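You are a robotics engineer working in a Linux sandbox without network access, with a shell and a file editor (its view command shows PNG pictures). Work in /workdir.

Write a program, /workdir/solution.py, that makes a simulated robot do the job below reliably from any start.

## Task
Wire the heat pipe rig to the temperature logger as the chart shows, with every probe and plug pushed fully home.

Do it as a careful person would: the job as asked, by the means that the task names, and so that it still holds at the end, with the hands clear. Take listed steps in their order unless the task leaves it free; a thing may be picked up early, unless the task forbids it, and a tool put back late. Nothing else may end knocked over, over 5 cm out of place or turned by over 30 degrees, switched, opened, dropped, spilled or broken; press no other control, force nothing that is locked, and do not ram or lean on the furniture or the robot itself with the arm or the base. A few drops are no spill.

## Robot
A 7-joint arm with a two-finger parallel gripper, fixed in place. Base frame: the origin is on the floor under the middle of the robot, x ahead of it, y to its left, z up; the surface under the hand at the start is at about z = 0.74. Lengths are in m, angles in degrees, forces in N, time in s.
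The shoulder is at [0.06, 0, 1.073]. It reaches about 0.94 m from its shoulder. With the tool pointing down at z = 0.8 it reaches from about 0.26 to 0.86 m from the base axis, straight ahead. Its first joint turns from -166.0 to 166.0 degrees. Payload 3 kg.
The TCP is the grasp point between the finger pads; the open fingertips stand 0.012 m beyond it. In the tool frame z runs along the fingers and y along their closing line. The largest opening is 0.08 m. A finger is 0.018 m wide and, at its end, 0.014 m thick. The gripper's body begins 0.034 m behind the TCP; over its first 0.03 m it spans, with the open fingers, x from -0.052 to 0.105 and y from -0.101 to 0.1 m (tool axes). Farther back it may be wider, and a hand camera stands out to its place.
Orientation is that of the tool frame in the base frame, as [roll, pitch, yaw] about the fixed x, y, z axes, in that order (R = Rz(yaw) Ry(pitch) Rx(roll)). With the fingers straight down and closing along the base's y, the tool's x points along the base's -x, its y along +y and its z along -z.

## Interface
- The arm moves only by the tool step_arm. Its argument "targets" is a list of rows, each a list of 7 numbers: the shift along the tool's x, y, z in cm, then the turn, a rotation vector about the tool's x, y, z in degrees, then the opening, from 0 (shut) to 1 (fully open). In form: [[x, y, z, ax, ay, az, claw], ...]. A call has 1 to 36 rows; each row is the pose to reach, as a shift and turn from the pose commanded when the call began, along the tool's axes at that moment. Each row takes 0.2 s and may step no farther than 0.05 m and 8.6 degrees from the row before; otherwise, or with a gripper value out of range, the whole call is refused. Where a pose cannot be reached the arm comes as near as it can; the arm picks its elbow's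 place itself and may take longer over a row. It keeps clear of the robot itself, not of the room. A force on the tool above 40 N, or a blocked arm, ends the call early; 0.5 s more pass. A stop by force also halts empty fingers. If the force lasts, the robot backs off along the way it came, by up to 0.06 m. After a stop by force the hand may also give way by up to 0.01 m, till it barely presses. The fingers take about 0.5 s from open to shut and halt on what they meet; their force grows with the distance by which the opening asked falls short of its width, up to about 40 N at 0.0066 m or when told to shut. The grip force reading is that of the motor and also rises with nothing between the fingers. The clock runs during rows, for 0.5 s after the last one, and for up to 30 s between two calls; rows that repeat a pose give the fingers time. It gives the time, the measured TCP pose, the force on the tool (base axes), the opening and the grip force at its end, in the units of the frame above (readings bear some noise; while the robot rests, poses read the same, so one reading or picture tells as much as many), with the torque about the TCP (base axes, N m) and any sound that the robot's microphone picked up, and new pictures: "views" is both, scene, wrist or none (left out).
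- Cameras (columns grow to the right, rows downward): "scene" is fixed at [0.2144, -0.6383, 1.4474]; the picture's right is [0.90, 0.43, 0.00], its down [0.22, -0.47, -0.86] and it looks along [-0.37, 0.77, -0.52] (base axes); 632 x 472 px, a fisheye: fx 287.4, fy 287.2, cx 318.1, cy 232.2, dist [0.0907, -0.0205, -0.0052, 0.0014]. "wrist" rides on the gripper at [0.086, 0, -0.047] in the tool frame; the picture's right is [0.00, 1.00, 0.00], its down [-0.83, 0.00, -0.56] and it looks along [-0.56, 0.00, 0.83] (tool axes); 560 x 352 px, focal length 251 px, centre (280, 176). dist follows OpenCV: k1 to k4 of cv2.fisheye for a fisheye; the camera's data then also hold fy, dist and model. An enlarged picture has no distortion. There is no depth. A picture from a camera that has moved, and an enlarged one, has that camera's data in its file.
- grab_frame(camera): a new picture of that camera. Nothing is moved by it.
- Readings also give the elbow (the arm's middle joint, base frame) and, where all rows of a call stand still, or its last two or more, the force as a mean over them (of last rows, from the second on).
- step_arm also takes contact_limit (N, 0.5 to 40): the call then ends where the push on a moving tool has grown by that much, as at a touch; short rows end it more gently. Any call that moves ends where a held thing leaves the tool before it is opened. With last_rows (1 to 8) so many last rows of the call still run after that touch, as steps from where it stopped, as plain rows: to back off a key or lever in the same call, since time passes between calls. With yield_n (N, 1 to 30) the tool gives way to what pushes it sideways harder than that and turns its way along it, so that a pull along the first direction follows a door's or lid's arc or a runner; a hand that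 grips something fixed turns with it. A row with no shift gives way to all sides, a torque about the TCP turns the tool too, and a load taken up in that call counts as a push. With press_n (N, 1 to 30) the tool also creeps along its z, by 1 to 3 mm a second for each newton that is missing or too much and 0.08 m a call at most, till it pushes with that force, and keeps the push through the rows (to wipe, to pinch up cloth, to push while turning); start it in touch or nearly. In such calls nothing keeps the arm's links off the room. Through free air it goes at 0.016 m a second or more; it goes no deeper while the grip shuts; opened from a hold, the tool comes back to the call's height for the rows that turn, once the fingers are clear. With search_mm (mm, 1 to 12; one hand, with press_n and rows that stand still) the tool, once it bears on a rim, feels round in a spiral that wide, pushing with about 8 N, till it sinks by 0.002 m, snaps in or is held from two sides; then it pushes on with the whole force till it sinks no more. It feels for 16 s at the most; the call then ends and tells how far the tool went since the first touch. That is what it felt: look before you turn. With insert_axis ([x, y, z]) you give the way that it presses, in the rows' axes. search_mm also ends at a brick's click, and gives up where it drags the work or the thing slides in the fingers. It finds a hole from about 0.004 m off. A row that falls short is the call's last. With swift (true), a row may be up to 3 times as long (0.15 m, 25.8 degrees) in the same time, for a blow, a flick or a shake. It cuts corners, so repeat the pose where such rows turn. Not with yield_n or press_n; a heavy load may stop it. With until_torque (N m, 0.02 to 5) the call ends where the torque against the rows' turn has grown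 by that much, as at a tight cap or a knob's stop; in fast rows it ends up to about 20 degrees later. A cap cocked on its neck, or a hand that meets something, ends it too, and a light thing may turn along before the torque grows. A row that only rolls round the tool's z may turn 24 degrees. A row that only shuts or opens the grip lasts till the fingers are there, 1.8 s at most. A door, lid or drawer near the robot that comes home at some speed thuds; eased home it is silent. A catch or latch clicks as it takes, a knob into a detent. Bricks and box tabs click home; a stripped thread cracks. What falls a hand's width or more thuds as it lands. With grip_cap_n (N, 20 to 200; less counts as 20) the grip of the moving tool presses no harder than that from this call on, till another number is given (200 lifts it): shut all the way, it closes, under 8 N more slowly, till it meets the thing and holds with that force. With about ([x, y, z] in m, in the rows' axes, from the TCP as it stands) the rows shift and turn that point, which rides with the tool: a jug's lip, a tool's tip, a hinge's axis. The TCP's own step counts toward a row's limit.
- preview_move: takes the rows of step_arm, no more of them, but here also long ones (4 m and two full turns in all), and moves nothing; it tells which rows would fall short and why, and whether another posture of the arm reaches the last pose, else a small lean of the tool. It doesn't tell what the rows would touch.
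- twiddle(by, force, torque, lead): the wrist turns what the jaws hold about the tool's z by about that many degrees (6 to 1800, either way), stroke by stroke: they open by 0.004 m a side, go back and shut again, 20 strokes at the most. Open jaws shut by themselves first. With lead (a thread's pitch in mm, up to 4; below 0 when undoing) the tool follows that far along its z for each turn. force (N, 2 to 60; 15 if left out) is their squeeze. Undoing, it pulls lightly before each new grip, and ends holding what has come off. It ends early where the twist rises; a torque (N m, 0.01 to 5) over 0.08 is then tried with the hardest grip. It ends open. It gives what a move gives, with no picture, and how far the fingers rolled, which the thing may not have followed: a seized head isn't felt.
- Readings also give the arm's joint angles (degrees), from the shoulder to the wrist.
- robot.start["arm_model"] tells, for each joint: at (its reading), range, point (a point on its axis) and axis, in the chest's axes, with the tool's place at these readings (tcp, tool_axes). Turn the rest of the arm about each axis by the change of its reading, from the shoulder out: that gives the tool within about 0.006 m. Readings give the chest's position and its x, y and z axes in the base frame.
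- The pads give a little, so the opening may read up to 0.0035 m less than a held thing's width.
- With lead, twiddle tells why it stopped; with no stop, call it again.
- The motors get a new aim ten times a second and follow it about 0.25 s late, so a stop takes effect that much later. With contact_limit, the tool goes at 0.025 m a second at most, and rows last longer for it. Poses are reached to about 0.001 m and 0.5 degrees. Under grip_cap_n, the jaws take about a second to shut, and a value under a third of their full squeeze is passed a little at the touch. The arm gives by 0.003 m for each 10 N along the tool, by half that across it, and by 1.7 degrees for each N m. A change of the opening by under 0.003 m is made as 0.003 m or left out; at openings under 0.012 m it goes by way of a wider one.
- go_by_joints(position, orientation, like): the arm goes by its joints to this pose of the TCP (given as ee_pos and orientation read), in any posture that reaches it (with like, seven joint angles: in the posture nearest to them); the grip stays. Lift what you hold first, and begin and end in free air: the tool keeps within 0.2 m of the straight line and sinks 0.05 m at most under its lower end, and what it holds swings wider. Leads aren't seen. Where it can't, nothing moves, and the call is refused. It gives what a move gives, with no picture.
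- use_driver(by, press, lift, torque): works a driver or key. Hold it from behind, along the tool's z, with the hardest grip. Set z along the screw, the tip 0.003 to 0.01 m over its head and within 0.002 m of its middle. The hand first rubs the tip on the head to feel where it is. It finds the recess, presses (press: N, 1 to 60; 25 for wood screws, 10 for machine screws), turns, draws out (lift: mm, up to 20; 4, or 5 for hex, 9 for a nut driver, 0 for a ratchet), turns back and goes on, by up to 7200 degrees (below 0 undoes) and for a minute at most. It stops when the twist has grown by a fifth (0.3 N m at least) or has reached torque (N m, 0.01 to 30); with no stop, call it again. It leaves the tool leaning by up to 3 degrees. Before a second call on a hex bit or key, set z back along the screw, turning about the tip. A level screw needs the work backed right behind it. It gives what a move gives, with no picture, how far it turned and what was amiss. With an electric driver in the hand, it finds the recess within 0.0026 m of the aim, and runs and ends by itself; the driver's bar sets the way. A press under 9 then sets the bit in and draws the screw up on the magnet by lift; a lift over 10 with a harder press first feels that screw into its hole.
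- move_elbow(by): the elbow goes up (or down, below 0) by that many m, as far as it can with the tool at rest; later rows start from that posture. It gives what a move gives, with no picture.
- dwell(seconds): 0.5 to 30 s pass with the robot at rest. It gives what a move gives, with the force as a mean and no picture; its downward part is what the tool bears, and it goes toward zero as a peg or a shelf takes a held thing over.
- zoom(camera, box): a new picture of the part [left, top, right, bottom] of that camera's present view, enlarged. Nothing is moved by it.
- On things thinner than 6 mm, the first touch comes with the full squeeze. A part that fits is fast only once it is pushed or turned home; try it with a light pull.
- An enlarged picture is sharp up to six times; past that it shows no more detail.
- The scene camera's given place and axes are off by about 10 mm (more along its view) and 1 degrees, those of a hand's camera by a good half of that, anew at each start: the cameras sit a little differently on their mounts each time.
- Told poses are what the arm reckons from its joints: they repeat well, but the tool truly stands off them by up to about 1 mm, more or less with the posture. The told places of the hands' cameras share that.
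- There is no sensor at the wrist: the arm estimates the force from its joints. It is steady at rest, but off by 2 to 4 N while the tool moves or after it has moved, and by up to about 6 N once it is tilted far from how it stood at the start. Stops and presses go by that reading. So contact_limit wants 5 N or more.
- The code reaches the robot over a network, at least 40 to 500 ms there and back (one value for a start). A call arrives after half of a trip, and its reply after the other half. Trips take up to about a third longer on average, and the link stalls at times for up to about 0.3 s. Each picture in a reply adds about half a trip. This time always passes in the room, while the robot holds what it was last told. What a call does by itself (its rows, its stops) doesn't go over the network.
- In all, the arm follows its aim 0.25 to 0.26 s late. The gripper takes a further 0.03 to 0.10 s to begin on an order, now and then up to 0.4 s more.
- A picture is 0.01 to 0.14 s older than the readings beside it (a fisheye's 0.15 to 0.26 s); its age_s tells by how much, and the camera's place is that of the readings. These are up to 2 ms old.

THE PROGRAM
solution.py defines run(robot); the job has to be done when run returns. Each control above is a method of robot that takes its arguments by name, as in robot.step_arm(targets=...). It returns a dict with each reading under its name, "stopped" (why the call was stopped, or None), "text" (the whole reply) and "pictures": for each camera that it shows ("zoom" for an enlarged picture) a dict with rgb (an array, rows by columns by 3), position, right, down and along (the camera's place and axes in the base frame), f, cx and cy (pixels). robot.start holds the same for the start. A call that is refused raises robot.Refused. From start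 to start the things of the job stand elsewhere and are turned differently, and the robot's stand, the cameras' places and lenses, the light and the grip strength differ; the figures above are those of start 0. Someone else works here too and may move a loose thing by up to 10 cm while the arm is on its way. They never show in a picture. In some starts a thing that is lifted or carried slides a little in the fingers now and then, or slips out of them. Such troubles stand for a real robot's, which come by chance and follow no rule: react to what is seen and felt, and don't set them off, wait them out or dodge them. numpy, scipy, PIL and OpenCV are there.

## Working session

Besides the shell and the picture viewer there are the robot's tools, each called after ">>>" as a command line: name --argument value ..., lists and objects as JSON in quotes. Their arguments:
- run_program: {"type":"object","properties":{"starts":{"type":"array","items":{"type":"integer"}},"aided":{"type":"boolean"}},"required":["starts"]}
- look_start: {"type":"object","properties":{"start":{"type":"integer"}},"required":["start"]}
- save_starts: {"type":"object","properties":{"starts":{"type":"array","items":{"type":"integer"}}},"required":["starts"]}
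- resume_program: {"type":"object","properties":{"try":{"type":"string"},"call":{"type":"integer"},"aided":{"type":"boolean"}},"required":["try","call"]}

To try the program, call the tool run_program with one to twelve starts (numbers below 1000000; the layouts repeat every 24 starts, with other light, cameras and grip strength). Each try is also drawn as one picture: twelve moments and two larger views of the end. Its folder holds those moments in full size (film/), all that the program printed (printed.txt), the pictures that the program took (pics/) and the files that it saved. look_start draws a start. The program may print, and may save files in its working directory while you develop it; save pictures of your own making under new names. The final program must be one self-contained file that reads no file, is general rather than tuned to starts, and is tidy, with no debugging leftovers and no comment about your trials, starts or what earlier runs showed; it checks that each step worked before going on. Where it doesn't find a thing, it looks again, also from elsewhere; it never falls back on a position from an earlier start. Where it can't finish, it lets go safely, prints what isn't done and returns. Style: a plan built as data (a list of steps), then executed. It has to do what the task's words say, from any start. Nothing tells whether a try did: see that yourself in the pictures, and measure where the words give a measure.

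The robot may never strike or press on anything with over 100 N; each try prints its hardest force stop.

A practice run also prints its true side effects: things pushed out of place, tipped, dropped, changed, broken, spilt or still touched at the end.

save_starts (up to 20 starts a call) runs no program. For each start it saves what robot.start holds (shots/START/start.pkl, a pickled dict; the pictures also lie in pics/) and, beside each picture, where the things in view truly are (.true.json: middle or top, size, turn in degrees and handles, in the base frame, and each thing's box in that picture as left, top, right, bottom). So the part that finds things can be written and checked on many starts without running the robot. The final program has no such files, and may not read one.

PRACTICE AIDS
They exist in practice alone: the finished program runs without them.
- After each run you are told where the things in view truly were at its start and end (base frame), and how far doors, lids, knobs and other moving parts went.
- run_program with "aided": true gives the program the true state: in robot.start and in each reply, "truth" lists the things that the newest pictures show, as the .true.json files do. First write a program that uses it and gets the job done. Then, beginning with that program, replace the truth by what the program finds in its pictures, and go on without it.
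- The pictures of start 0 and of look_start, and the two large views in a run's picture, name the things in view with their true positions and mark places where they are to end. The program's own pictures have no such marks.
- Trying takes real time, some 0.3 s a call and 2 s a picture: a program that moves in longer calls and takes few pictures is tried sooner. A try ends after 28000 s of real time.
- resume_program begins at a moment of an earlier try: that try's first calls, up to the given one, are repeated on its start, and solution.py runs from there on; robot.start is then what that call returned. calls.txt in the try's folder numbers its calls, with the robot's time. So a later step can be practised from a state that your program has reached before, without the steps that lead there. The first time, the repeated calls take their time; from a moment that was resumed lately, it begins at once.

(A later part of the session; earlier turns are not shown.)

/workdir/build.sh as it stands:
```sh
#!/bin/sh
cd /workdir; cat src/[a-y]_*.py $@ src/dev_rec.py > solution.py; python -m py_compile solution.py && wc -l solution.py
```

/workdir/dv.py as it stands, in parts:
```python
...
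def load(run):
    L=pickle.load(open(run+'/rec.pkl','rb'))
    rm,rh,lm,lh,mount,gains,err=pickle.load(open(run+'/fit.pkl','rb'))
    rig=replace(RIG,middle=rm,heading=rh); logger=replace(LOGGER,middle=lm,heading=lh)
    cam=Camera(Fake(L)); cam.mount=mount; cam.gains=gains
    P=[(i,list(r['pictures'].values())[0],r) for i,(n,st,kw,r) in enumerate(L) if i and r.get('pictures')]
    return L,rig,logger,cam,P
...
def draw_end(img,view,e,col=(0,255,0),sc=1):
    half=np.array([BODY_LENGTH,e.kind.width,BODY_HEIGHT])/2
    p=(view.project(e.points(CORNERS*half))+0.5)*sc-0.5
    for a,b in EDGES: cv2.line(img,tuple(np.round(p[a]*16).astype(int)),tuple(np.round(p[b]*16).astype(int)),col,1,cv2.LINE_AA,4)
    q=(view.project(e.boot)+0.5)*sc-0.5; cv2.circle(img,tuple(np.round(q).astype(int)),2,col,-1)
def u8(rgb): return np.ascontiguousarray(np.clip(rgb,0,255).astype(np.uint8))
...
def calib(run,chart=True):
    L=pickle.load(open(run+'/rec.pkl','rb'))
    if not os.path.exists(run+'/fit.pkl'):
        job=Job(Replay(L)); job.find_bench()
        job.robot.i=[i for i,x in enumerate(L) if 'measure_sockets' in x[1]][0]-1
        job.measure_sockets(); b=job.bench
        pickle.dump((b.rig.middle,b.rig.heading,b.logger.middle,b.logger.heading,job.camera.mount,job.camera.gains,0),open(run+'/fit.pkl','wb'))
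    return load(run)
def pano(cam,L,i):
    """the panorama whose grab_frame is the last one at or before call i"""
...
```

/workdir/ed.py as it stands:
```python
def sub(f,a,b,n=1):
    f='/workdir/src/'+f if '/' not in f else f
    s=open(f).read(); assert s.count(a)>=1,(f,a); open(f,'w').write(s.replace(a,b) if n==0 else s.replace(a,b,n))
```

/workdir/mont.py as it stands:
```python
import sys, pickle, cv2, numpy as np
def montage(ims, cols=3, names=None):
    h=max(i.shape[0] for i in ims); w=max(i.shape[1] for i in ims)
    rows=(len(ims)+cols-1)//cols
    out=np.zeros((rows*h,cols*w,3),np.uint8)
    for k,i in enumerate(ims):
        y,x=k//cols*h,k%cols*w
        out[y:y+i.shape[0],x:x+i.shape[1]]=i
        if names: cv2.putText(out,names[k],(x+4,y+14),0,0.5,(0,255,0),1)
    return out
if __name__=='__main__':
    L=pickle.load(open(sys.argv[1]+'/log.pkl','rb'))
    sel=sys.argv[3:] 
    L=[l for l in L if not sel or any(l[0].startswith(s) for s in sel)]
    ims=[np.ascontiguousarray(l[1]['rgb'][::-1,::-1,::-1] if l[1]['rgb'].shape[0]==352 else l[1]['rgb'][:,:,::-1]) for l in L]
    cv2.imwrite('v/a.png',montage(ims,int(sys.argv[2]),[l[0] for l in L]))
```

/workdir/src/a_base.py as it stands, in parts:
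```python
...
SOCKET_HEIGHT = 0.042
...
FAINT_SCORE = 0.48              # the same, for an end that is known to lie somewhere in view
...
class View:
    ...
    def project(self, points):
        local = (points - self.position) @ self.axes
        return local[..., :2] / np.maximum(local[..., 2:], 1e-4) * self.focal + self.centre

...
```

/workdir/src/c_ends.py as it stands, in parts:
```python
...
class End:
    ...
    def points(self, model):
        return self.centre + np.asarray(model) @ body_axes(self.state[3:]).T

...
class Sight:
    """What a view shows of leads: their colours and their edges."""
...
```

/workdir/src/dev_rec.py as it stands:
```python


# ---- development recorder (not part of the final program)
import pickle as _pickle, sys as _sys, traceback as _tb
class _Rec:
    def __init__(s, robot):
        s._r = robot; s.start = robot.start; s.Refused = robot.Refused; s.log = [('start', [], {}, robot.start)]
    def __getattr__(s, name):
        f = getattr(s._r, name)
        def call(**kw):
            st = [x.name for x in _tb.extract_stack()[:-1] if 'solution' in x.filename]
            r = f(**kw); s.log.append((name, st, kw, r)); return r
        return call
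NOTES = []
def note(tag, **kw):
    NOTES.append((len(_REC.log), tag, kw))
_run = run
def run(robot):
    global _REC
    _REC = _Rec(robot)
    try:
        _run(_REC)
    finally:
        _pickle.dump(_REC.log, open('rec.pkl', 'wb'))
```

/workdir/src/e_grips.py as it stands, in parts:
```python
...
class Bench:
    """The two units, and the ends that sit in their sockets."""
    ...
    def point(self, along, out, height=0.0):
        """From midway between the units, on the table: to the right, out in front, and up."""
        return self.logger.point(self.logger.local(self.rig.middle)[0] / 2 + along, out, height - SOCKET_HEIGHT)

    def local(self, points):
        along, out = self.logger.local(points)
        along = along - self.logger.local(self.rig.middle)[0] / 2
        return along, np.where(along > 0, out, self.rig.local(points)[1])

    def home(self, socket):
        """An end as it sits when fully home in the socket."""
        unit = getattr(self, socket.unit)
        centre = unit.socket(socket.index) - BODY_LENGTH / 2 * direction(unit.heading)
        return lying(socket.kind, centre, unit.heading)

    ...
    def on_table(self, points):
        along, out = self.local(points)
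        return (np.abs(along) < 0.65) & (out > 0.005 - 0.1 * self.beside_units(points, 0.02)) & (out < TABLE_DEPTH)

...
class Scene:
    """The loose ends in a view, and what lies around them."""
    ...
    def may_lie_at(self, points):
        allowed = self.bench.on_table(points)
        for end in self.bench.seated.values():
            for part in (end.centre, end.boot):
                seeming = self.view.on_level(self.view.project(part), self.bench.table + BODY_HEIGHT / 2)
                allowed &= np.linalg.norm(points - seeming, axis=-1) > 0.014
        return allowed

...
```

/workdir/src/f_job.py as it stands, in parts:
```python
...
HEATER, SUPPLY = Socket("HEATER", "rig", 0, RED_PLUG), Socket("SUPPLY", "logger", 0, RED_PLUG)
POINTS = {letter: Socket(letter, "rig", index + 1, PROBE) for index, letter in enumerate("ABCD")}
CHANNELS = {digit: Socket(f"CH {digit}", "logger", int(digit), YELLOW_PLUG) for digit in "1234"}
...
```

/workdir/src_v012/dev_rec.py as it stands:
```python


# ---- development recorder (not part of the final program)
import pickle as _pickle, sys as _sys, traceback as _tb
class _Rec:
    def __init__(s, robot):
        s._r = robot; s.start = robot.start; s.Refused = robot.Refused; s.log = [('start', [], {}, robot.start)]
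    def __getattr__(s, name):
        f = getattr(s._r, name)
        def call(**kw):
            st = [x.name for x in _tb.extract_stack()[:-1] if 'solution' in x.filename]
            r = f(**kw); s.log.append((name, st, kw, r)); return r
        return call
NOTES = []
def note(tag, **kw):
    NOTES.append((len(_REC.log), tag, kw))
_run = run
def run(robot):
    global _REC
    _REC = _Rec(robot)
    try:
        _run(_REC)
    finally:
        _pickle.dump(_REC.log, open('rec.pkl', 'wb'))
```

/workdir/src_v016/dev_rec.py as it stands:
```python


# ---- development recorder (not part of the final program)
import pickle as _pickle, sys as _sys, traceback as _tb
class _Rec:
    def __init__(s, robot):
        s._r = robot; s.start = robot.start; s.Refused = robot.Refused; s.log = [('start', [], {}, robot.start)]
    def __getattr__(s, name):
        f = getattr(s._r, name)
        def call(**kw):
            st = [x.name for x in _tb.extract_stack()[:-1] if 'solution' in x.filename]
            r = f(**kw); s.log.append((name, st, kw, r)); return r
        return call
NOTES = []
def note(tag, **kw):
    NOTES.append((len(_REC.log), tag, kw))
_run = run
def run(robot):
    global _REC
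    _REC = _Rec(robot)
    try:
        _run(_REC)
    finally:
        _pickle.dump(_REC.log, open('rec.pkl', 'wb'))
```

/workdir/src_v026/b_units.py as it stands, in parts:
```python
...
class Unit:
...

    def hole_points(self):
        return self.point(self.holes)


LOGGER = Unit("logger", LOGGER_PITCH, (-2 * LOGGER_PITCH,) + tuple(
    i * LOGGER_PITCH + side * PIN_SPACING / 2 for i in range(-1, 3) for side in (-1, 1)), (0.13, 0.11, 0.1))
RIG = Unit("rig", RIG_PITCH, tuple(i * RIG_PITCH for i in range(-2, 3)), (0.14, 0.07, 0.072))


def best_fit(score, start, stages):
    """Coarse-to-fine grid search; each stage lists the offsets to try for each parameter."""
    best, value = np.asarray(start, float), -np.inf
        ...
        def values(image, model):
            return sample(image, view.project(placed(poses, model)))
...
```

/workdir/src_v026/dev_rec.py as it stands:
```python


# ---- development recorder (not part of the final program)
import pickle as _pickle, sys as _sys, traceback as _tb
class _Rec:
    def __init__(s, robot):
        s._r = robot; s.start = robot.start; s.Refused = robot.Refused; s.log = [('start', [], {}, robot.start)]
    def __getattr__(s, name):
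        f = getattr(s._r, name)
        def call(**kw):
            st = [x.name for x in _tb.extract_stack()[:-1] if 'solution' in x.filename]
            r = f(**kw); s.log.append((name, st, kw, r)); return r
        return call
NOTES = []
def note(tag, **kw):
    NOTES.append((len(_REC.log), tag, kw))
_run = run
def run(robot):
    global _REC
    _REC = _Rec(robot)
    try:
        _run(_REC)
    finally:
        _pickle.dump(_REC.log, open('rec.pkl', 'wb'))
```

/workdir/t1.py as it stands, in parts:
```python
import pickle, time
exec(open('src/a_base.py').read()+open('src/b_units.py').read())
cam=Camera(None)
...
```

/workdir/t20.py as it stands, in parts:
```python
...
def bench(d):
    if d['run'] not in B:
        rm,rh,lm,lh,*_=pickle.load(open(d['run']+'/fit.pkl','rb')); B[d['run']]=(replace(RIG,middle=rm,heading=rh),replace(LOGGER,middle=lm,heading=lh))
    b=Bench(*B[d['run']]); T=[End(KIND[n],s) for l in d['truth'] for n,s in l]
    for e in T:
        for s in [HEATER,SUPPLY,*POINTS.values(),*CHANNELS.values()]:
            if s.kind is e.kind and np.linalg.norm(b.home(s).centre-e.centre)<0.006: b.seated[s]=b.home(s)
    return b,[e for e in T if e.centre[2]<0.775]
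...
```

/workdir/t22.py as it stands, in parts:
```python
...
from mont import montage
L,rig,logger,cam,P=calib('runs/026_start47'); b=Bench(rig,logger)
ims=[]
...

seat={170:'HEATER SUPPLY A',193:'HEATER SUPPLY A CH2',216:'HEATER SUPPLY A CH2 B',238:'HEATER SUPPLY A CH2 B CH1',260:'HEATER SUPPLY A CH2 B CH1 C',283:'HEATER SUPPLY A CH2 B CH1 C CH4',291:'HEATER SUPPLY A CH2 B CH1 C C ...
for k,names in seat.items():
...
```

```bash
cd /workdir && cat > t27.py <<'E'
from dv import *
from mont import montage
L,rig,logger,cam,P=calib('runs/026_start47'); b=Bench(rig,logger)
seat={170:'HEATER SUPPLY A',193:'HEATER SUPPLY A CH2',216:'HEATER SUPPLY A CH2 B',238:'HEATER SUPPLY A CH2 B CH1',260:'HEATER SUPPLY A CH2 B CH1 C',283:'HEATER SUPPLY A CH2 B CH1 C CH4',291:'HEATER SUPPLY A CH2 B CH1 C CH4',299:'HEATER SUPPLY A CH2 B CH1 C CH4'}
ims=[]
for k,names in seat.items():
    b.seated={s:b.home(s) for s in [HEATER,SUPPLY,*POINTS.values(),*CHANNELS.values()] if s.label.replace(' ','') in names.split()}
    view,_=pano(cam,L,k); sc=Scene(b,Sight(view,b.point(0,0.15)),FAINT_SCORE)
    print(k,[(e.kind.name[:1],round(e.score,2),*np.round(b.local(e.centre),2).tolist()) for e in sc.ends][:11])
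    im=u8(view.rgb)
    for e in sc.ends: draw_end(im,view,e)
    if k in(260,283,291,299):
        c=view.project(b.point(0.3,0.0)); ims.append(cv2.resize(cv2.getRectSubPix(im,(400,300),(float(c[0]),float(c[1])))[::-1,::-1,::-1],(800,600),interpolation=cv2.INTER_CUBIC))
cv2.imwrite('v/a.png',montage(ims,2,['260','283','291','299']))
E
python3 t27.py
```

```text
170 [('y', 0.89, 0.22, 0.16), ('y', 0.87, 0.13, 0.16), ('y', 0.86, 0.32, 0.24), ('y', 0.81, 0.18, 0.24), ('s', 0.79, -0.27, 0.26), ('s', 0.77, -0.34, 0.23), ('s', 0.76, -0.17, 0.11)]
193 [('y', 0.9, 0.22, 0.16), ('y', 0.87, 0.32, 0.24), ('y', 0.82, 0.18, 0.24), ('s', 0.79, -0.27, 0.26), ('s', 0.76, -0.34, 0.23), ('s', 0.59, -0.16, 0.11)]
216 [('y', 0.9, 0.22, 0.16), ('y', 0.87, 0.32, 0.24), ('y', 0.82, 0.18, 0.24), ('s', 0.75, -0.34, 0.23), ('s', 0.52, -0.16, 0.11)]
238 [('y', 0.86, 0.32, 0.24), ('y', 0.7, 0.17, 0.23), ('s', 0.78, -0.34, 0.23), ('s', 0.49, 0.34, -0.05)]
260 [('y', 0.86, 0.32, 0.24), ('y', 0.84, 0.17, 0.22), ('s', 0.51, 0.34, -0.05)]
283 [('y', 0.83, 0.38, -0.04), ('s', 0.64, 0.34, -0.05)]
291 [('y', 0.72, 0.37, -0.04)]
299 [('y', 0.84, 0.38, -0.04), ('s', 0.61, 0.34, -0.05)]
```

View /workdir/v/a.png

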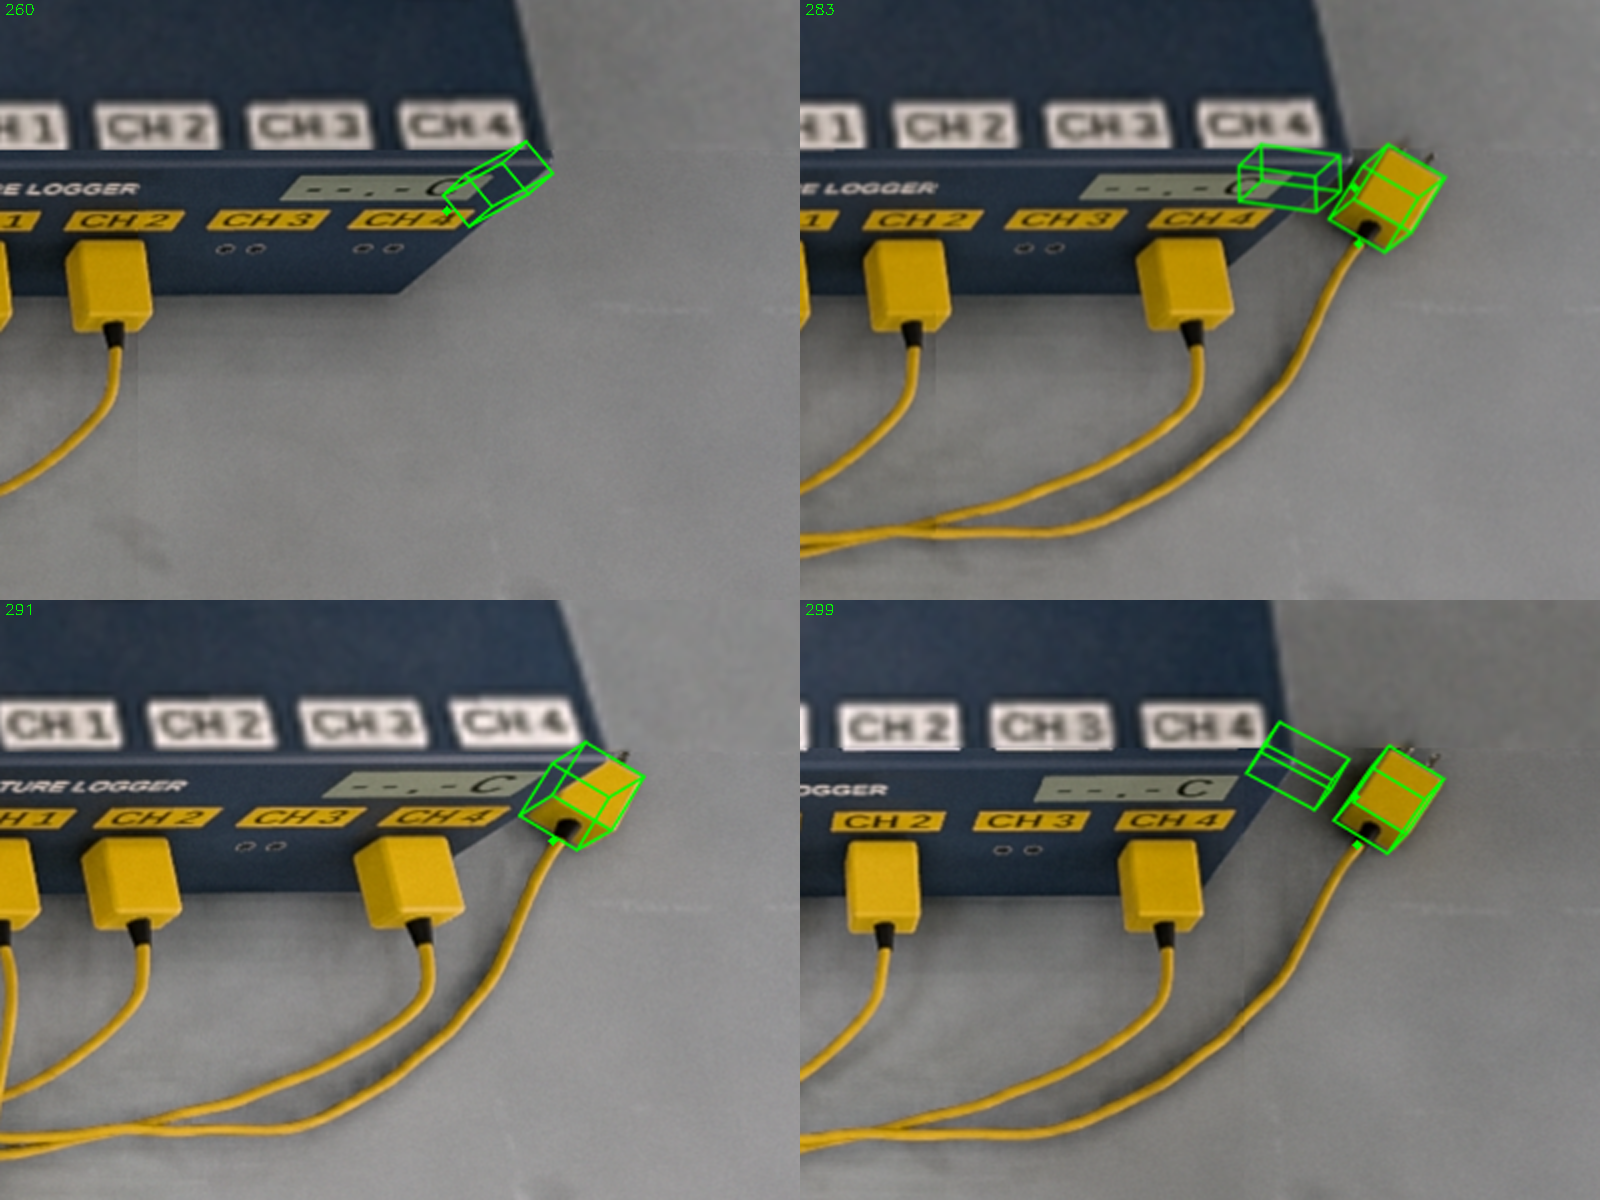

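```bash
cd /workdir && python3 - <<'E'
from ed import sub
sub('b_units.py','''    def hole_points(self):
        return self.point(self.holes)
''','''    def hole_points(self):
        return self.point(self.holes)

    def hides(self, points, eye):
        """Which points lie behind the unit, as seen from the eye."""
        half_width, depth, height = self.extent
        rays = points[..., None, :] + (eye - points)[..., None, :] * np.linspace(0, 0.4, 60)[:, None]
        along, out = self.local(rays)
        low = rays[..., 2] < self.middle[2] - SOCKET_HEIGHT + height + 0.003
        return np.any((np.abs(along) < half_width + 0.003) & (out < 0) & (out > -depth) & low, -1)
''')
sub('e_grips.py','''        allowed = self.bench.on_table(points)
        for end''','''        allowed = self.bench.on_table(points)
        for unit in (self.bench.rig, self.bench.logger):
            allowed &= ~unit.hides(points, self.view.position)
        for end''')
E
python3 t27.py
```

```text
170 [('y', 0.89, 0.22, 0.16), ('y', 0.87, 0.13, 0.16), ('y', 0.86, 0.32, 0.24), ('y', 0.81, 0.18, 0.24), ('s', 0.79, -0.27, 0.26), ('s', 0.77, -0.34, 0.23), ('s', 0.76, -0.17, 0.11)]
193 [('y', 0.9, 0.22, 0.16), ('y', 0.87, 0.32, 0.24), ('y', 0.82, 0.18, 0.24), ('s', 0.79, -0.27, 0.26), ('s', 0.76, -0.34, 0.23), ('s', 0.59, -0.16, 0.11)]
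216 [('y', 0.9, 0.22, 0.16), ('y', 0.87, 0.32, 0.24), ('y', 0.82, 0.18, 0.24), ('s', 0.75, -0.34, 0.23), ('s', 0.52, -0.16, 0.11)]
238 [('y', 0.86, 0.32, 0.24), ('y', 0.7, 0.17, 0.23), ('s', 0.78, -0.34, 0.23)]
260 [('y', 0.86, 0.32, 0.24), ('y', 0.84, 0.17, 0.22)]
283 [('y', 0.83, 0.38, -0.04)]
291 [('y', 0.71, 0.38, -0.04)]
299 [('y', 0.84, 0.38, -0.04)]
```

```bash
cd /workdir && ./build.sh && python3 -c "import solution"
```

```text
1729 solution.py
```

>>> run_program --starts '[71,95,26,27,37,44]'

```text
start 71: the program ran to its end; ended at 678 s after 430 calls; force stops 0; side effects: none; picture: runs/027_start71/film.png
truly, at the start (base frame, m): heater lead middle [0.672, 0.228, 0.743]; red plug middle [0.48, 0.403, 0.748], turned 49.0 degrees; red plug middle [0.862, 0.051, 0.75], turned -132.0 degrees; thermocouple lead middle [0.532, 0.288, 0.743]; steel probe middle [0.349, 0.476, 0.748], turned 44.0 degrees; yellow plug middle [0.715, 0.1, 0.748], turned -136.0 degrees; thermocouple lead middle [0.737, 0.186, 0.743]; steel probe middle [0.527, 0.338, 0.748], turned 65.0 degrees; yellow plug middle [0.933, 0.016, 0.748], turned -128.0 degrees; thermocouple lead middle [0.489, 0.211, 0.744]; steel probe middle [0.3, 0.393, 0.748], turned 46.0 degrees; yellow plug middle [0.663, 0.016, 0.748], turned -148.0 degrees; thermocouple lead middle [0.535, 0.153, 0.743]; steel probe middle [0.329, 0.315, 0.748], turned 51.0 degrees; yellow plug middle [0.743, -0.002, 0.748], turned -134.0 degrees
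truly, at the end (base frame, m): heater lead middle [0.558, 0.317, 0.763]; red plug middle [0.491, 0.498, 0.782], turned -45.0 degrees; red plug middle [0.742, 0.247, 0.783], turned -45.0 degrees; thermocouple lead middle [0.59, 0.242, 0.754]; steel probe middle [0.571, 0.422, 0.782], turned -45.0 degrees; yellow plug middle [0.779, 0.213, 0.782], turned -45.0 degrees; thermocouple lead middle [0.617, 0.271, 0.756]; steel probe middle [0.532, 0.461, 0.782], turned -44.0 degrees; yellow plug middle [0.814, 0.178, 0.782], turned -46.0 degrees; thermocouple lead middle [0.691, 0.19, 0.76]; steel probe middle [0.61, 0.383, 0.782], turned -45.0 degrees; yellow plug middle [0.885, 0.107, 0.782], turned -45.0 degrees; thermocouple lead middle [0.665, 0.157, 0.758]; steel probe middle [0.648, 0.344, 0.782], turned -45.0 degrees; yellow plug middle [0.85, 0.143, 0.782], turned -45.0 degrees
The chart reads: HEATER to SUPPLY, A to CH 2, B to CH 1, C to CH 4, D to CH 3
moved red plug -90 0 -0.06 0.0 [0.298 0.069] [0.373 0.16 ]
neighbour moved steel probe 90 0 -0.06 0.04 [-0.136  0.109] [-0.136  0.168]
moved red plug 90 0 -0.06 0.0 [-0.137  0.086] [-0.152  0.272]
moved yellow plug -90 -10 -0.06 0.0 [0.345 0.05 ] [0.39 0.2 ]
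A miss [-0.2  0.2  0.3] 5.0 True -> -1.3 24 True 
   costs [[7, 20, 13, 15], [33, 90, 40, -21], [32, 7, 32, 90], [21, 32, -20, 64]] [38. 61. 38. 47.]
moved yellow plug -90 -15 -0.06 0.0 [0.204 0.212] [0.159 0.184]
covered drag yellow plug [0.158 0.181] [-0.167  0.213] [-0.321  0.171] 0 0.0031
covered drag yellow plug [0.159 0.181] [-0.169  0.171] [-0.323  0.13 ] 0 0.0031
   costs [[90, 90, 16, 16], [-22, 90, 36, 34], [90, -19, 38, 30], [90, 90, 18, -22]] [ 40. 131. 131.  40.]
neighbour moved yellow plug 0 0 -0.06 0.04 [0.013 0.255] [0.058 0.272]
CH 2 miss [-0.4  0.3 -0.5] 23.0 True -> 0.2 24 True 
B miss [-0.3  0.2 -1.1] 5.0 True -> -1.1 24 True 
CH 1 miss [-0.1  0.4 -0.9] 23.0 True -> 0.1 25 True 
C miss [0.2 0.3 0.3] 5.0 True -> -1.2 24 True 
CH 4 miss [ 0.2  0.4 -0.4] 23.0 True -> 0.2 26 True 
HEATER miss [-0.4  0.2  0.1] 5.0 True -> -0.3 27 True 
moved red plug -90 0 -0.06 0.0 [0.186 0.134] [0.111 0.16 ]
SUPPLY miss [ 4.   0.1 -3.2] 23.0 False -> -0.2 25 True 
D miss [ 0.4  0.2 -0.2] 5.0 True -> -1.2 24 True 
CH 3 miss [-1.7  0.6  0.6] 23.0 True -> -0.1 25 True 
A:-1.0/0.58 B:1.1/0.61 C:1.7/0.58 HEATER:0.2/0.75 D:-1.0/0.59 CH 2:0.5/0.81 CH 1:0.5/0.82 CH 4:0.5/0.80 SUPPLY:-0.7/0.78 CH 3:0.5/0.81 
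All five leads are wired, with every end home.

start 95: the program ran to its end; ended at 740 s after 454 calls; force stops 0; side effects: none; picture: runs/027_start95/film.png
truly, at the start (base frame, m): heater lead middle [0.672, 0.229, 0.743]; red plug middle [0.48, 0.403, 0.748], turned 49.0 degrees; red plug middle [0.862, 0.051, 0.75], turned -132.0 degrees; thermocouple lead middle [0.532, 0.288, 0.743]; steel probe middle [0.349, 0.476, 0.748], turned 44.0 degrees; yellow plug middle [0.715, 0.101, 0.748], turned -136.0 degrees; thermocouple lead middle [0.737, 0.187, 0.743]; steel probe middle [0.527, 0.338, 0.748], turned 65.0 degrees; yellow plug middle [0.933, 0.017, 0.748], turned -128.0 degrees; thermocouple lead middle [0.489, 0.211, 0.744]; steel probe middle [0.3, 0.393, 0.748], turned 46.0 degrees; yellow plug middle [0.663, 0.016, 0.748], turned -148.0 degrees; thermocouple lead middle [0.535, 0.154, 0.743]; steel probe middle [0.329, 0.315, 0.748], turned 51.0 degrees; yellow plug middle [0.743, -0.002, 0.748], turned -134.0 degrees
truly, at the end (base frame, m): heater lead middle [0.545, 0.316, 0.758]; red plug middle [0.491, 0.498, 0.782], turned -45.0 degrees; red plug middle [0.742, 0.248, 0.782], turned -45.0 degrees; thermocouple lead middle [0.6, 0.262, 0.757]; steel probe middle [0.57, 0.422, 0.782], turned -45.0 degrees; yellow plug middle [0.779, 0.214, 0.782], turned -45.0 degrees; thermocouple lead middle [0.62, 0.264, 0.756]; steel probe middle [0.532, 0.461, 0.782], turned -44.0 degrees; yellow plug middle [0.815, 0.178, 0.782], turned -45.0 degrees; thermocouple lead middle [0.687, 0.185, 0.758]; steel probe middle [0.609, 0.383, 0.782], turned -45.0 degrees; yellow plug middle [0.885, 0.108, 0.782], turned -45.0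 degrees; thermocouple lead middle [0.665, 0.157, 0.758]; steel probe middle [0.648, 0.344, 0.782], turned -45.0 degrees; yellow plug middle [0.85, 0.143, 0.782], turned -45.0 degrees
The chart reads: HEATER to SUPPLY, A to CH 2, B to CH 1, C to CH 4, D to CH 3
moved red plug -90 0 -0.06 0.0 [0.296 0.068] [0.311 0.16 ]
moved red plug 90 0 -0.06 0.0 [-0.202  0.088] [-0.307  0.17 ]
Trying again: the fingers hold 0 mm instead of 30 mm.
drag yellow plug [0.379 0.025] [0.107 0.087] [0.065 0.241] 40 0.0026
moved yellow plug -90 0 -0.06 0.0 [0.279 0.06 ] [0.339 0.16 ]
A miss [ 1.3 -0.1 -4. ] 5.0 True -> 0.6 32 True 
moved yellow plug -90 5 -0.06 0.0 [0.207 0.162] [0.162 0.168]
moved yellow plug -90 0 -0.06 0.0 [0.163 0.165] [0.118 0.264]
   costs [[90, 18, 9, 13], [90, 37, 11, -19], [-20, 30, 29, 90], [29, -22, 29, 90]] [ 34.  34. 101.  59.]
CH 2 miss [ 3.3 -0.   0.4] 23.0 False -> -0.9 24 True 
B miss [ 1.7 -0.5  0.1] 5.0 True -> 1.4 33 True 
covered drag yellow plug [0.147 0.136] [0.054 0.136] [0.008 0.214] 0 0.002
CH 1 miss [ 1.8 -0.6 -1.1] 23.0 False -> 0.6 27 False -> 0.9 26 False -> 0.7 38 False 
Trying again: the yellow plug did not go home in CH 1.
   costs [[16, 10, 11], [-21, 29, 34], [28, -22, 9]] [30. 59. 30.]
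CH 1 miss [ 4.7 -0.9 -0.4] 23.0 False -> -1.7 25 True 
HEATER miss [-0.7 -0.1 -0.7] 5.0 True -> -0.1 31 True 
moved red plug -90 0 -0.06 0.0 [0.17  0.126] [0.11 0.16]
SUPPLY miss [-3.2 -0.3 -0.4] 23.0 True -> -0.1 29 True 
C miss [ 1.7 -0.3 -0. ] 5.0 True -> 1.2 29 True 
   costs [[9, 6], [-21, 15]] [39. 39.]
CH 4 miss [ 0.6 -0.2 -0.5] 23.0 True -> 0.5 33 True 
D miss [ 5.7 -0.  -0.5] 5.0 False -> 1.7 32 True 
CH 3 miss [ 2.5 -0.2 -0.6] 23.0 False -> -1.3 23 True 
A:0.2/0.61 B:0.5/0.60 HEATER:-0.4/0.77 C:-0.1/0.55 D:-1.0/0.53 CH 2:-0.4/0.83 CH 1:-0.1/0.83 SUPPLY:-1.0/0.81 CH 4:-0.1/0.81 CH 3:-0.4/0.83 
All five leads are wired, with every end home.

start 26: the program ran to its end; ended at 498 s after 322 calls; force stops 0; side effects: none; picture: runs/027_start26/film.png
truly, at the start (base frame, m): heater lead middle [0.683, 0.244, 0.743]; red plug middle [0.509, 0.438, 0.748], turned 42.0 degrees; red plug middle [0.856, 0.051, 0.748], turned -138.0 degrees; thermocouple lead middle [0.66, 0.171, 0.743]; steel probe middle [0.459, 0.339, 0.748], turned 54.0 degrees; yellow plug middle [0.85, -0.009, 0.748], turned -134.0 degrees; thermocouple lead middle [0.601, 0.264, 0.743]; steel probe middle [0.403, 0.435, 0.748], turned 48.0 degrees; yellow plug middle [0.79, 0.083, 0.748], turned -148.0 degrees; thermocouple lead middle [0.612, 0.113, 0.743]; steel probe middle [0.422, 0.293, 0.748], turned 48.0 degrees; yellow plug middle [0.801, -0.069, 0.748], turned -134.0 degrees; thermocouple lead middle [0.501, 0.205, 0.743]; steel probe middle [0.347, 0.417, 0.748], turned 36.0 degrees; yellow plug middle [0.656, -0.006, 0.748], turned -144.0 degrees
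truly, at the end (base frame, m): heater lead middle [0.58, 0.268, 0.76]; red plug middle [0.527, 0.463, 0.782], turned -45.0 degrees; red plug middle [0.778, 0.212, 0.782], turned -45.0 degrees; thermocouple lead middle [0.63, 0.201, 0.755]; steel probe middle [0.606, 0.387, 0.782], turned -45.0 degrees; yellow plug middle [0.814, 0.178, 0.782], turned -45.0 degrees; thermocouple lead middle [0.653, 0.229, 0.756]; steel probe middle [0.567, 0.426, 0.782], turned -45.0 degrees; yellow plug middle [0.85, 0.143, 0.782], turned -44.0 degrees; thermocouple lead middle [0.72, 0.146, 0.764]; steel probe middle [0.645, 0.348, 0.782], turned -45.0 degrees; yellow plug middle [0.921, 0.072, 0.782], turned -45.0 degrees; thermocouple lead middle [0.7, 0.121, 0.759]; steel probe middle [0.684, 0.309, 0.782], turned -45.0 degrees; yellow plug middle [0.885, 0.107, 0.782], turned -45.0 degrees
The chart reads: HEATER to SUPPLY, A to CH 2, B to CH 1, C to CH 4, D to CH 3
moved red plug -90 0 -0.06 0.0 [0.241 0.074] [0.226 0.16 ]
moved red plug 90 0 -0.06 0.0 [-0.277  0.044] [-0.307  0.224]
A miss [ 3.5 -0.1 -1.2] 5.0 False -> -1.2 21 True 
moved yellow plug -90 0 -0.06 0.0 [0.174 0.095] [0.129 0.184]
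seen [('y', 0.9), ('y', 0.86), ('y', 0.85), ('r', 0.85), ('r', 0.83), ('y', 0.81), ('s', 0.77), ('s', 0.74), ('s', 0.58)]
CH 2 miss [ 3.7 -0.2 -0.8] 23.0 False -> -0.8 24 True 
B miss [ 4.3  0.2 -0.5] 5.0 False -> -0.6 23 True 
CH 1 miss [3.3 0.2 0.5] 23.0 False -> -1.1 22 True 
HEATER miss [-0.3  0.2 -1.3] 5.0 True -> -0.3 26 True 
SUPPLY miss [ 2.1 -0.5 -0.1] 23.0 False -> -0.2 22 True 
C miss [-0.3  0.3 -0.9] 5.0 True -> -0.8 23 True 
CH 4 miss [-1.  -0.3  0. ] 31.0 True -> -2.1 26 True 
D miss [-0.3  0.1 -0.5] 5.0 True -> -0.5 23 True 
CH 3 miss [ 2.5 -0.3  0.2] 23.0 False -> -0.9 21 True 
A:0.2/0.58 B:0.5/0.60 HEATER:-0.4/0.76 C:0.2/0.56 D:-1.0/0.56 CH 2:-0.1/0.81 CH 1:0.2/0.81 SUPPLY:-0.7/0.77 CH 4:-0.4/0.80 CH 3:-0.1/0.81 
All five leads are wired, with every end home.

start 27: the program ran to its end; ended at 532 s after 309 calls; force stops 1, the hardest at 48 N; side effects: none; picture: runs/027_start27/film.png
truly, at the start (base frame, m): heater lead middle [0.665, 0.197, 0.743]; red plug middle [0.456, 0.351, 0.748], turned 59.0 degrees; red plug middle [0.874, 0.042, 0.748], turned -126.0 degrees; thermocouple lead middle [0.554, 0.243, 0.744]; steel probe middle [0.34, 0.391, 0.748], turned 55.0 degrees; yellow plug middle [0.76, 0.084, 0.748], turned -131.0 degrees; thermocouple lead middle [0.49, 0.212, 0.744]; steel probe middle [0.276, 0.363, 0.748], turned 55.0 degrees; yellow plug middle [0.705, 0.062, 0.748], turned -128.0 degrees; thermocouple lead middle [0.539, 0.234, 0.743]; steel probe middle [0.401, 0.455, 0.748], turned 33.0 degrees; yellow plug middle [0.677, 0.012, 0.748], turned -142.0 degrees; thermocouple lead middle [0.524, 0.084, 0.743]; steel probe middle [0.332, 0.263, 0.748], turned 47.0 degrees; yellow plug middle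 [0.715, -0.095, 0.748], turned -133.0 degrees
truly, at the end (base frame, m): heater lead middle [0.58, 0.269, 0.756]; red plug middle [0.526, 0.463, 0.782], turned -44.0 degrees; red plug middle [0.777, 0.212, 0.782], turned -47.0 degrees; thermocouple lead middle [0.649, 0.226, 0.763]; steel probe middle [0.567, 0.426, 0.782], turned -45.0 degrees; yellow plug middle [0.85, 0.143, 0.782], turned -45.0 degrees; thermocouple lead middle [0.629, 0.2, 0.757]; steel probe middle [0.606, 0.387, 0.782], turned -45.0 degrees; yellow plug middle [0.815, 0.178, 0.782], turned -45.0 degrees; thermocouple lead middle [0.719, 0.146, 0.765]; steel probe middle [0.645, 0.348, 0.782], turned -45.0 degrees; yellow plug middle [0.92, 0.072, 0.782], turned -45.0 degrees; thermocouple lead middle [0.699, 0.122, 0.759]; steel probe middle [0.684, 0.309, 0.782], turned -45.0 degrees; yellow plug middle [0.885, 0.108, 0.782], turned -45.0 degrees
The chart reads: HEATER to SUPPLY, A to CH 2, B to CH 1, C to CH 4, D to CH 3
moved red plug -90 0 -0.06 0.0 [0.261 0.067] [0.321 0.192]
   costs [[90, 3, 90, 90], [8, 90, 90, 4], [6, 90, 6, 15], [5, 90, 9, 11]] [170.  10.   4.   4.]
HEATER miss [-0.7  0.8 -0.7] 5.0 True -> 0.0 27 True 
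   costs [[90, -22, 90, 90], [6, 90, 6, 15], [9, 90, 90, 6], [3, 90, 9, 11]] [195.   6.  11.   6.]
SUPPLY miss [-1.3  1.2  0.2] 23.0 False -> -0.1 25 False -> -2.8 19 True 
   costs [[90, -22, 90, 90], [7, 90, 15, 6], [9, 90, 5, 90], [6, 90, 12, 9]] [196.   5.  11.   5.]
A miss [ 4.4  0.8 -0.1] 5.0 False -> 0.3 27 True 
   costs [[13, 15, 11, 90], [90, 90, 90, -22], [9, 5, 90, 90], [5, 14, 10, 90]] [  6. 190.  12.   6.]
moved yellow plug 0 0 -0.1 0.07 [0.146 0.118] [0.071 0.248]
   costs [[15, 17, 6, 90], [41, 90, 28, -22], [8, 4, 35, 90], [5, 12, 18, 90]] [ 22. 134.  12.  12.]
CH 2 miss [ 4.6  1.5 -0.7] 23.0 False -> 0.9 30 True 
   costs [[90, 90, -21], [8, 4, 90], [5, 11, 90]] [196.  10.  10.]
B miss [ 2.1  0.6 -0.3] 5.0 True -> 1.9 35 True 
   costs [[10, 8, 90], [90, 90, -22], [5, 19, 90]] [ 16. 194.  16.]
CH 1 miss [-0.9  0.8 -1.1] 23.0 True -> 0.0 26 True 
C miss [ 4.2  1.1 -0. ] 5.0 False -> 0.6 27 True 
CH 4 miss [ 3.5  1.3 -1. ] 31.0 False -> -0.5 3 True 
D miss [ 0.2  0.9 -1.1] 5.0 True -> 0.1 26 True 
CH 3 miss [ 0.3  1.  -0.1] 23.0 True -> 0.2 28 True 
HEATER:-0.4/0.74 A:-0.1/0.60 B:0.2/0.66 C:0.2/0.63 D:0.2/0.63 SUPPLY:-0.4/0.78 CH 2:-1.0/0.80 CH 1:-0.7/0.80 CH 4:-1.0/0.80 CH 3:-0.4/0.82 
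All five leads are wired, with every end home.

start 37: the program ran to its end; ended at 565 s after 319 calls; force stops 0; side effects: none; picture: runs/027_start37/film.png
truly, at the start (base frame, m): heater lead middle [0.665, 0.218, 0.744]; red plug middle [0.47, 0.386, 0.748], turned 48.0 degrees; red plug middle [0.873, 0.064, 0.748], turned -127.0 degrees; thermocouple lead middle [0.61, 0.283, 0.743]; steel probe middle [0.453, 0.492, 0.748], turned 38.0 degrees; yellow plug middle [0.777, 0.088, 0.748], turned -126.0 degrees; thermocouple lead middle [0.703, 0.149, 0.745]; steel probe middle [0.566, 0.37, 0.748], turned 28.0 degrees; yellow plug middle [0.849, -0.068, 0.748], turned -147.0 degrees; thermocouple lead middle [0.599, 0.102, 0.744]; steel probe middle [0.417, 0.289, 0.748], turned 43.0 degrees; yellow plug middle [0.775, -0.091, 0.748], turned -137.0 degrees; thermocouple lead middle [0.546, 0.16, 0.743]; steel probe middle [0.392, 0.36, 0.748], turned 53.0 degrees; yellow plug middle [0.699, -0.046, 0.748], turned -141.0 degrees
truly, at the end (base frame, m): heater lead middle [0.581, 0.271, 0.755]; red plug middle [0.527, 0.463, 0.782], turned -45.0 degrees; red plug middle [0.778, 0.212, 0.782], turned -45.0 degrees; thermocouple lead middle [0.648, 0.223, 0.759]; steel probe middle [0.567, 0.425, 0.782], turned -44.0 degrees; yellow plug middle [0.85, 0.143, 0.782], turned -45.0 degrees; thermocouple lead middle [0.638, 0.217, 0.757]; steel probe middle [0.606, 0.387, 0.782], turned -45.0 degrees; yellow plug middle [0.815, 0.178, 0.782], turned -45.0 degrees; thermocouple lead middle [0.72, 0.147, 0.761]; steel probe middle [0.645, 0.348, 0.782], turned -45.0 degrees; yellow plug middle [0.921, 0.072, 0.782], turned -45.0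 degrees; thermocouple lead middle [0.7, 0.121, 0.758]; steel probe middle [0.684, 0.309, 0.782], turned -45.0 degrees; yellow plug middle [0.885, 0.107, 0.782], turned -45.0 degrees
The chart reads: HEATER to SUPPLY, A to CH 2, B to CH 1, C to CH 4, D to CH 3
moved steel probe 90 0 -0.06 0.0 [-0.188  0.055] [-0.263  0.265]
moved red plug -90 0 -0.06 0.0 [0.243 0.053] [0.363 0.232]
moved steel probe 90 0 -0.06 0.0 [-0.353  0.047] [-0.368  0.161]
HEATER miss [ 0.4 -0.3 -0.6] 5.0 True -> 0.4 30 True 
SUPPLY miss [-3.5 -0.2 -0.2] 23.0 True -> 0.0 25 True 
A miss [ 2.  -0.4 -0.6] 5.0 True -> 1.8 34 True 
CH 2 miss [ 3.7 -0.4 -0.1] 23.0 False -> -0.8 24 True 
   costs [[31, -22, 8], [36, 10, 6], [-20, 32, 38]] [34. 34. 87.]
B miss [-0.7 -0.1 -0.3] 5.0 True -> -0.1 25 True 
CH 1 miss [ 0.3 -0.2 -0.1] 23.0 True -> 0.2 27 True 
C miss [ 0.7  0.  -0.1] 5.0 True -> 0.6 29 True 
CH 4 miss [ 3.1 -1.4 -0.3] 33.0 False -> -0.9 27 True 
D miss [ 4.5  0.  -0.8] 5.0 False -> 1.6 29 True 
CH 3 miss [-0.8 -0.2 -0. ] 23.0 True -> -0.1 29 True 
HEATER:0.2/0.74 A:-0.4/0.54 B:-0.4/0.53 C:0.5/0.49 D:0.5/0.49 SUPPLY:-0.4/0.75 CH 2:-1.0/0.78 CH 1:-1.0/0.77 CH 4:-0.7/0.79 CH 3:-1.0/0.79 
All five leads are wired, with every end home.

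start 44: the program ran to its end; ended at 798 s after 376 calls; force stops 1, the hardest at 40 N; side effects: none; picture: runs/027_start44/film.png
truly, at the start (base frame, m): heater lead middle [0.165, 0.578, 0.743]; red plug middle [-0.093, 0.556, 0.748], turned 96.0 degrees; red plug middle [0.422, 0.609, 0.748], turned -84.0 degrees; thermocouple lead middle [0.247, 0.588, 0.744]; steel probe middle [-0.01, 0.628, 0.748], turned 89.0 degrees; yellow plug middle [0.502, 0.536, 0.748], turned -97.0 degrees; thermocouple lead middle [0.342, 0.563, 0.743]; steel probe middle [0.088, 0.507, 0.748], turned 99.0 degrees; yellow plug middle [0.599, 0.613, 0.748], turned -84.0 degrees; thermocouple lead middle [0.332, 0.471, 0.743]; steel probe middle [0.075, 0.42, 0.748], turned 101.0 degrees; yellow plug middle [0.589, 0.522, 0.748], turned -79.0 degrees; thermocouple lead middle [0.162, 0.427, 0.743]; steel probe middle [-0.096, 0.474, 0.748], turned 80.0 degrees; yellow plug middle [0.42, 0.38, 0.748], turned -100.0 degrees; wiring chart middle [0.259, 0.911, 0.918], turned 1.0 degrees
truly, at the end (base frame, m): heater lead middle [0.186, 0.559, 0.757]; red plug middle [-0.005, 0.65, 0.782], turned 0.0 degrees; red plug middle [0.35, 0.649, 0.782], turned 1.0 degrees; thermocouple lead middle [0.247, 0.568, 0.758]; steel probe middle [0.05, 0.652, 0.782], turned 1.0 degrees; yellow plug middle [0.45, 0.652, 0.782], turned 0.0 degrees; thermocouple lead middle [0.265, 0.549, 0.757]; steel probe middle [0.105, 0.652, 0.782], turned 0.0 degrees; yellow plug middle [0.4, 0.652, 0.782], turned 0.0 degrees; thermocouple lead middle [0.355, 0.562, 0.765]; steel probe middle [0.16, 0.652, 0.782], turned 0.0 degrees; yellow plug middle [0.55, 0.652, 0.782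], turned 0.0 degrees; thermocouple lead middle [0.359, 0.531, 0.759]; steel probe middle [0.215, 0.652, 0.782], turned 0.0 degrees; yellow plug middle [0.5, 0.652, 0.782], turned 0.0 degrees
The chart reads: HEATER to SUPPLY, A to CH 2, B to CH 1, C to CH 4, D to CH 3
moved red plug -90 0 -0.06 0.0 [0.144 0.056] [0.234 0.192]
moved yellow plug -90 0 -0.06 0.0 [0.319 0.052] [0.379 0.24 ]
moved steel probe 90 0 -0.06 0.0 [-0.277  0.043] [-0.412  0.16 ]
seen [('y', 0.88), ('y', 0.87), ('y', 0.86), ('r', 0.85), ('r', 0.84), ('y', 0.8), ('s', 0.77), ('s', 0.75), ('s', 0.73), ('s', 0.5)]
A miss [3.6 0.3 0. ] 5.0 False -> -0.6 27 True 
CH 2 miss [9.5 2.1 0. ] 23.0 False -> 3.7 35 True 
moved red plug 90 0 -0.06 0.0 [-0.261  0.102] [-0.306  0.16 ]
HEATER miss [-2.5  0.2 -0.7] 5.0 True -> -0.1 24 True 
SUPPLY miss [-9.2  0.5 -1.9] 23.0 False -> 0.7 29 False -> -0.3 20 False -> -0.5 31 False 
Trying again: the red plug did not go home in SUPPLY.
SUPPLY miss [ 2.8  0.9 -3.1] 23.0 False -> -1.3 24 True 
B miss [-1.5  0.7  0.2] 5.0 True -> -0.3 25 True 
CH 1 miss [-1.4  0.4 -0.2] 23.0 True -> -0.1 24 True 
C miss [-1.7  0.4 -0.9] 5.0 True -> -0.5 26 True 
CH 4 miss [-1.   0.5 -0.2] 23.0 True -> 0.0 28 True 
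D miss [-0.4  0.2 -0.4] 5.0 True -> -0.1 26 True 
CH 3 miss [ 2.4  0.9 -0.6] 23.0 False -> -1.4 21 True 
A:0.2/0.58 HEATER:-0.1/0.72 B:0.5/0.62 C:0.2/0.61 D:-1.0/0.60 CH 2:0.2/0.79 SUPPLY:-0.4/0.75 CH 1:-0.1/0.77 CH 4:-0.7/0.79 CH 3:-0.7/0.81 
All five leads are wired, with every end home.
```

```bash
cd /workdir && cat lg.py | head -30; python3 - <<'E'
import pickle
for run in ('runs/027_start95','runs/027_start44'):
    L=pickle.load(open(run+'/rec.pkl','rb'))
    print(run,[i for i,x in enumerate(L) if 'push_from_behind' in x[1]])
E
```

```text
"""lg.py RUN lo hi : one line per call"""
import sys,pickle,numpy as np
L=pickle.load(open(sys.argv[1]+'/rec.pkl','rb')); lo=int(sys.argv[2]); hi=int(sys.argv[3]) if len(sys.argv)>3 else len(L)
if lo<0: lo+=len(L)
skip=('run','send','go','move','call','look','zoom','look_at','travel','handle','connect')
for i in range(lo,min(hi,len(L))):
    n,st,kw,r=L[i]
    if n in('zoom','grab_frame') and 'panorama' in st and n=='zoom': continue
    s=f"{i} {n[:9]} {'>'.join(x for x in st if x not in skip)[-34:]}"
    if 'ee_pos' in r:
        s+=f" t{r['t']} {r['ee_pos']} {r['orientation']} F{r['contact_force']} w{r['grip_width']}"
        if '-j' in sys.argv: s+=f" J{r['joint angles']}"
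        for k in r:
            if k.startswith(('out of','heard','the tool went','mean')): s+=f" | {k[:14]}: {r[k]}"
        if r['stopped']: s+=' | '+r['stopped'][:90]
    print(s)
runs/027_start95 [257, 258, 259, 260, 261, 262, 263]
runs/027_start44 [192, 193, 194, 195, 196, 197, 198]
```

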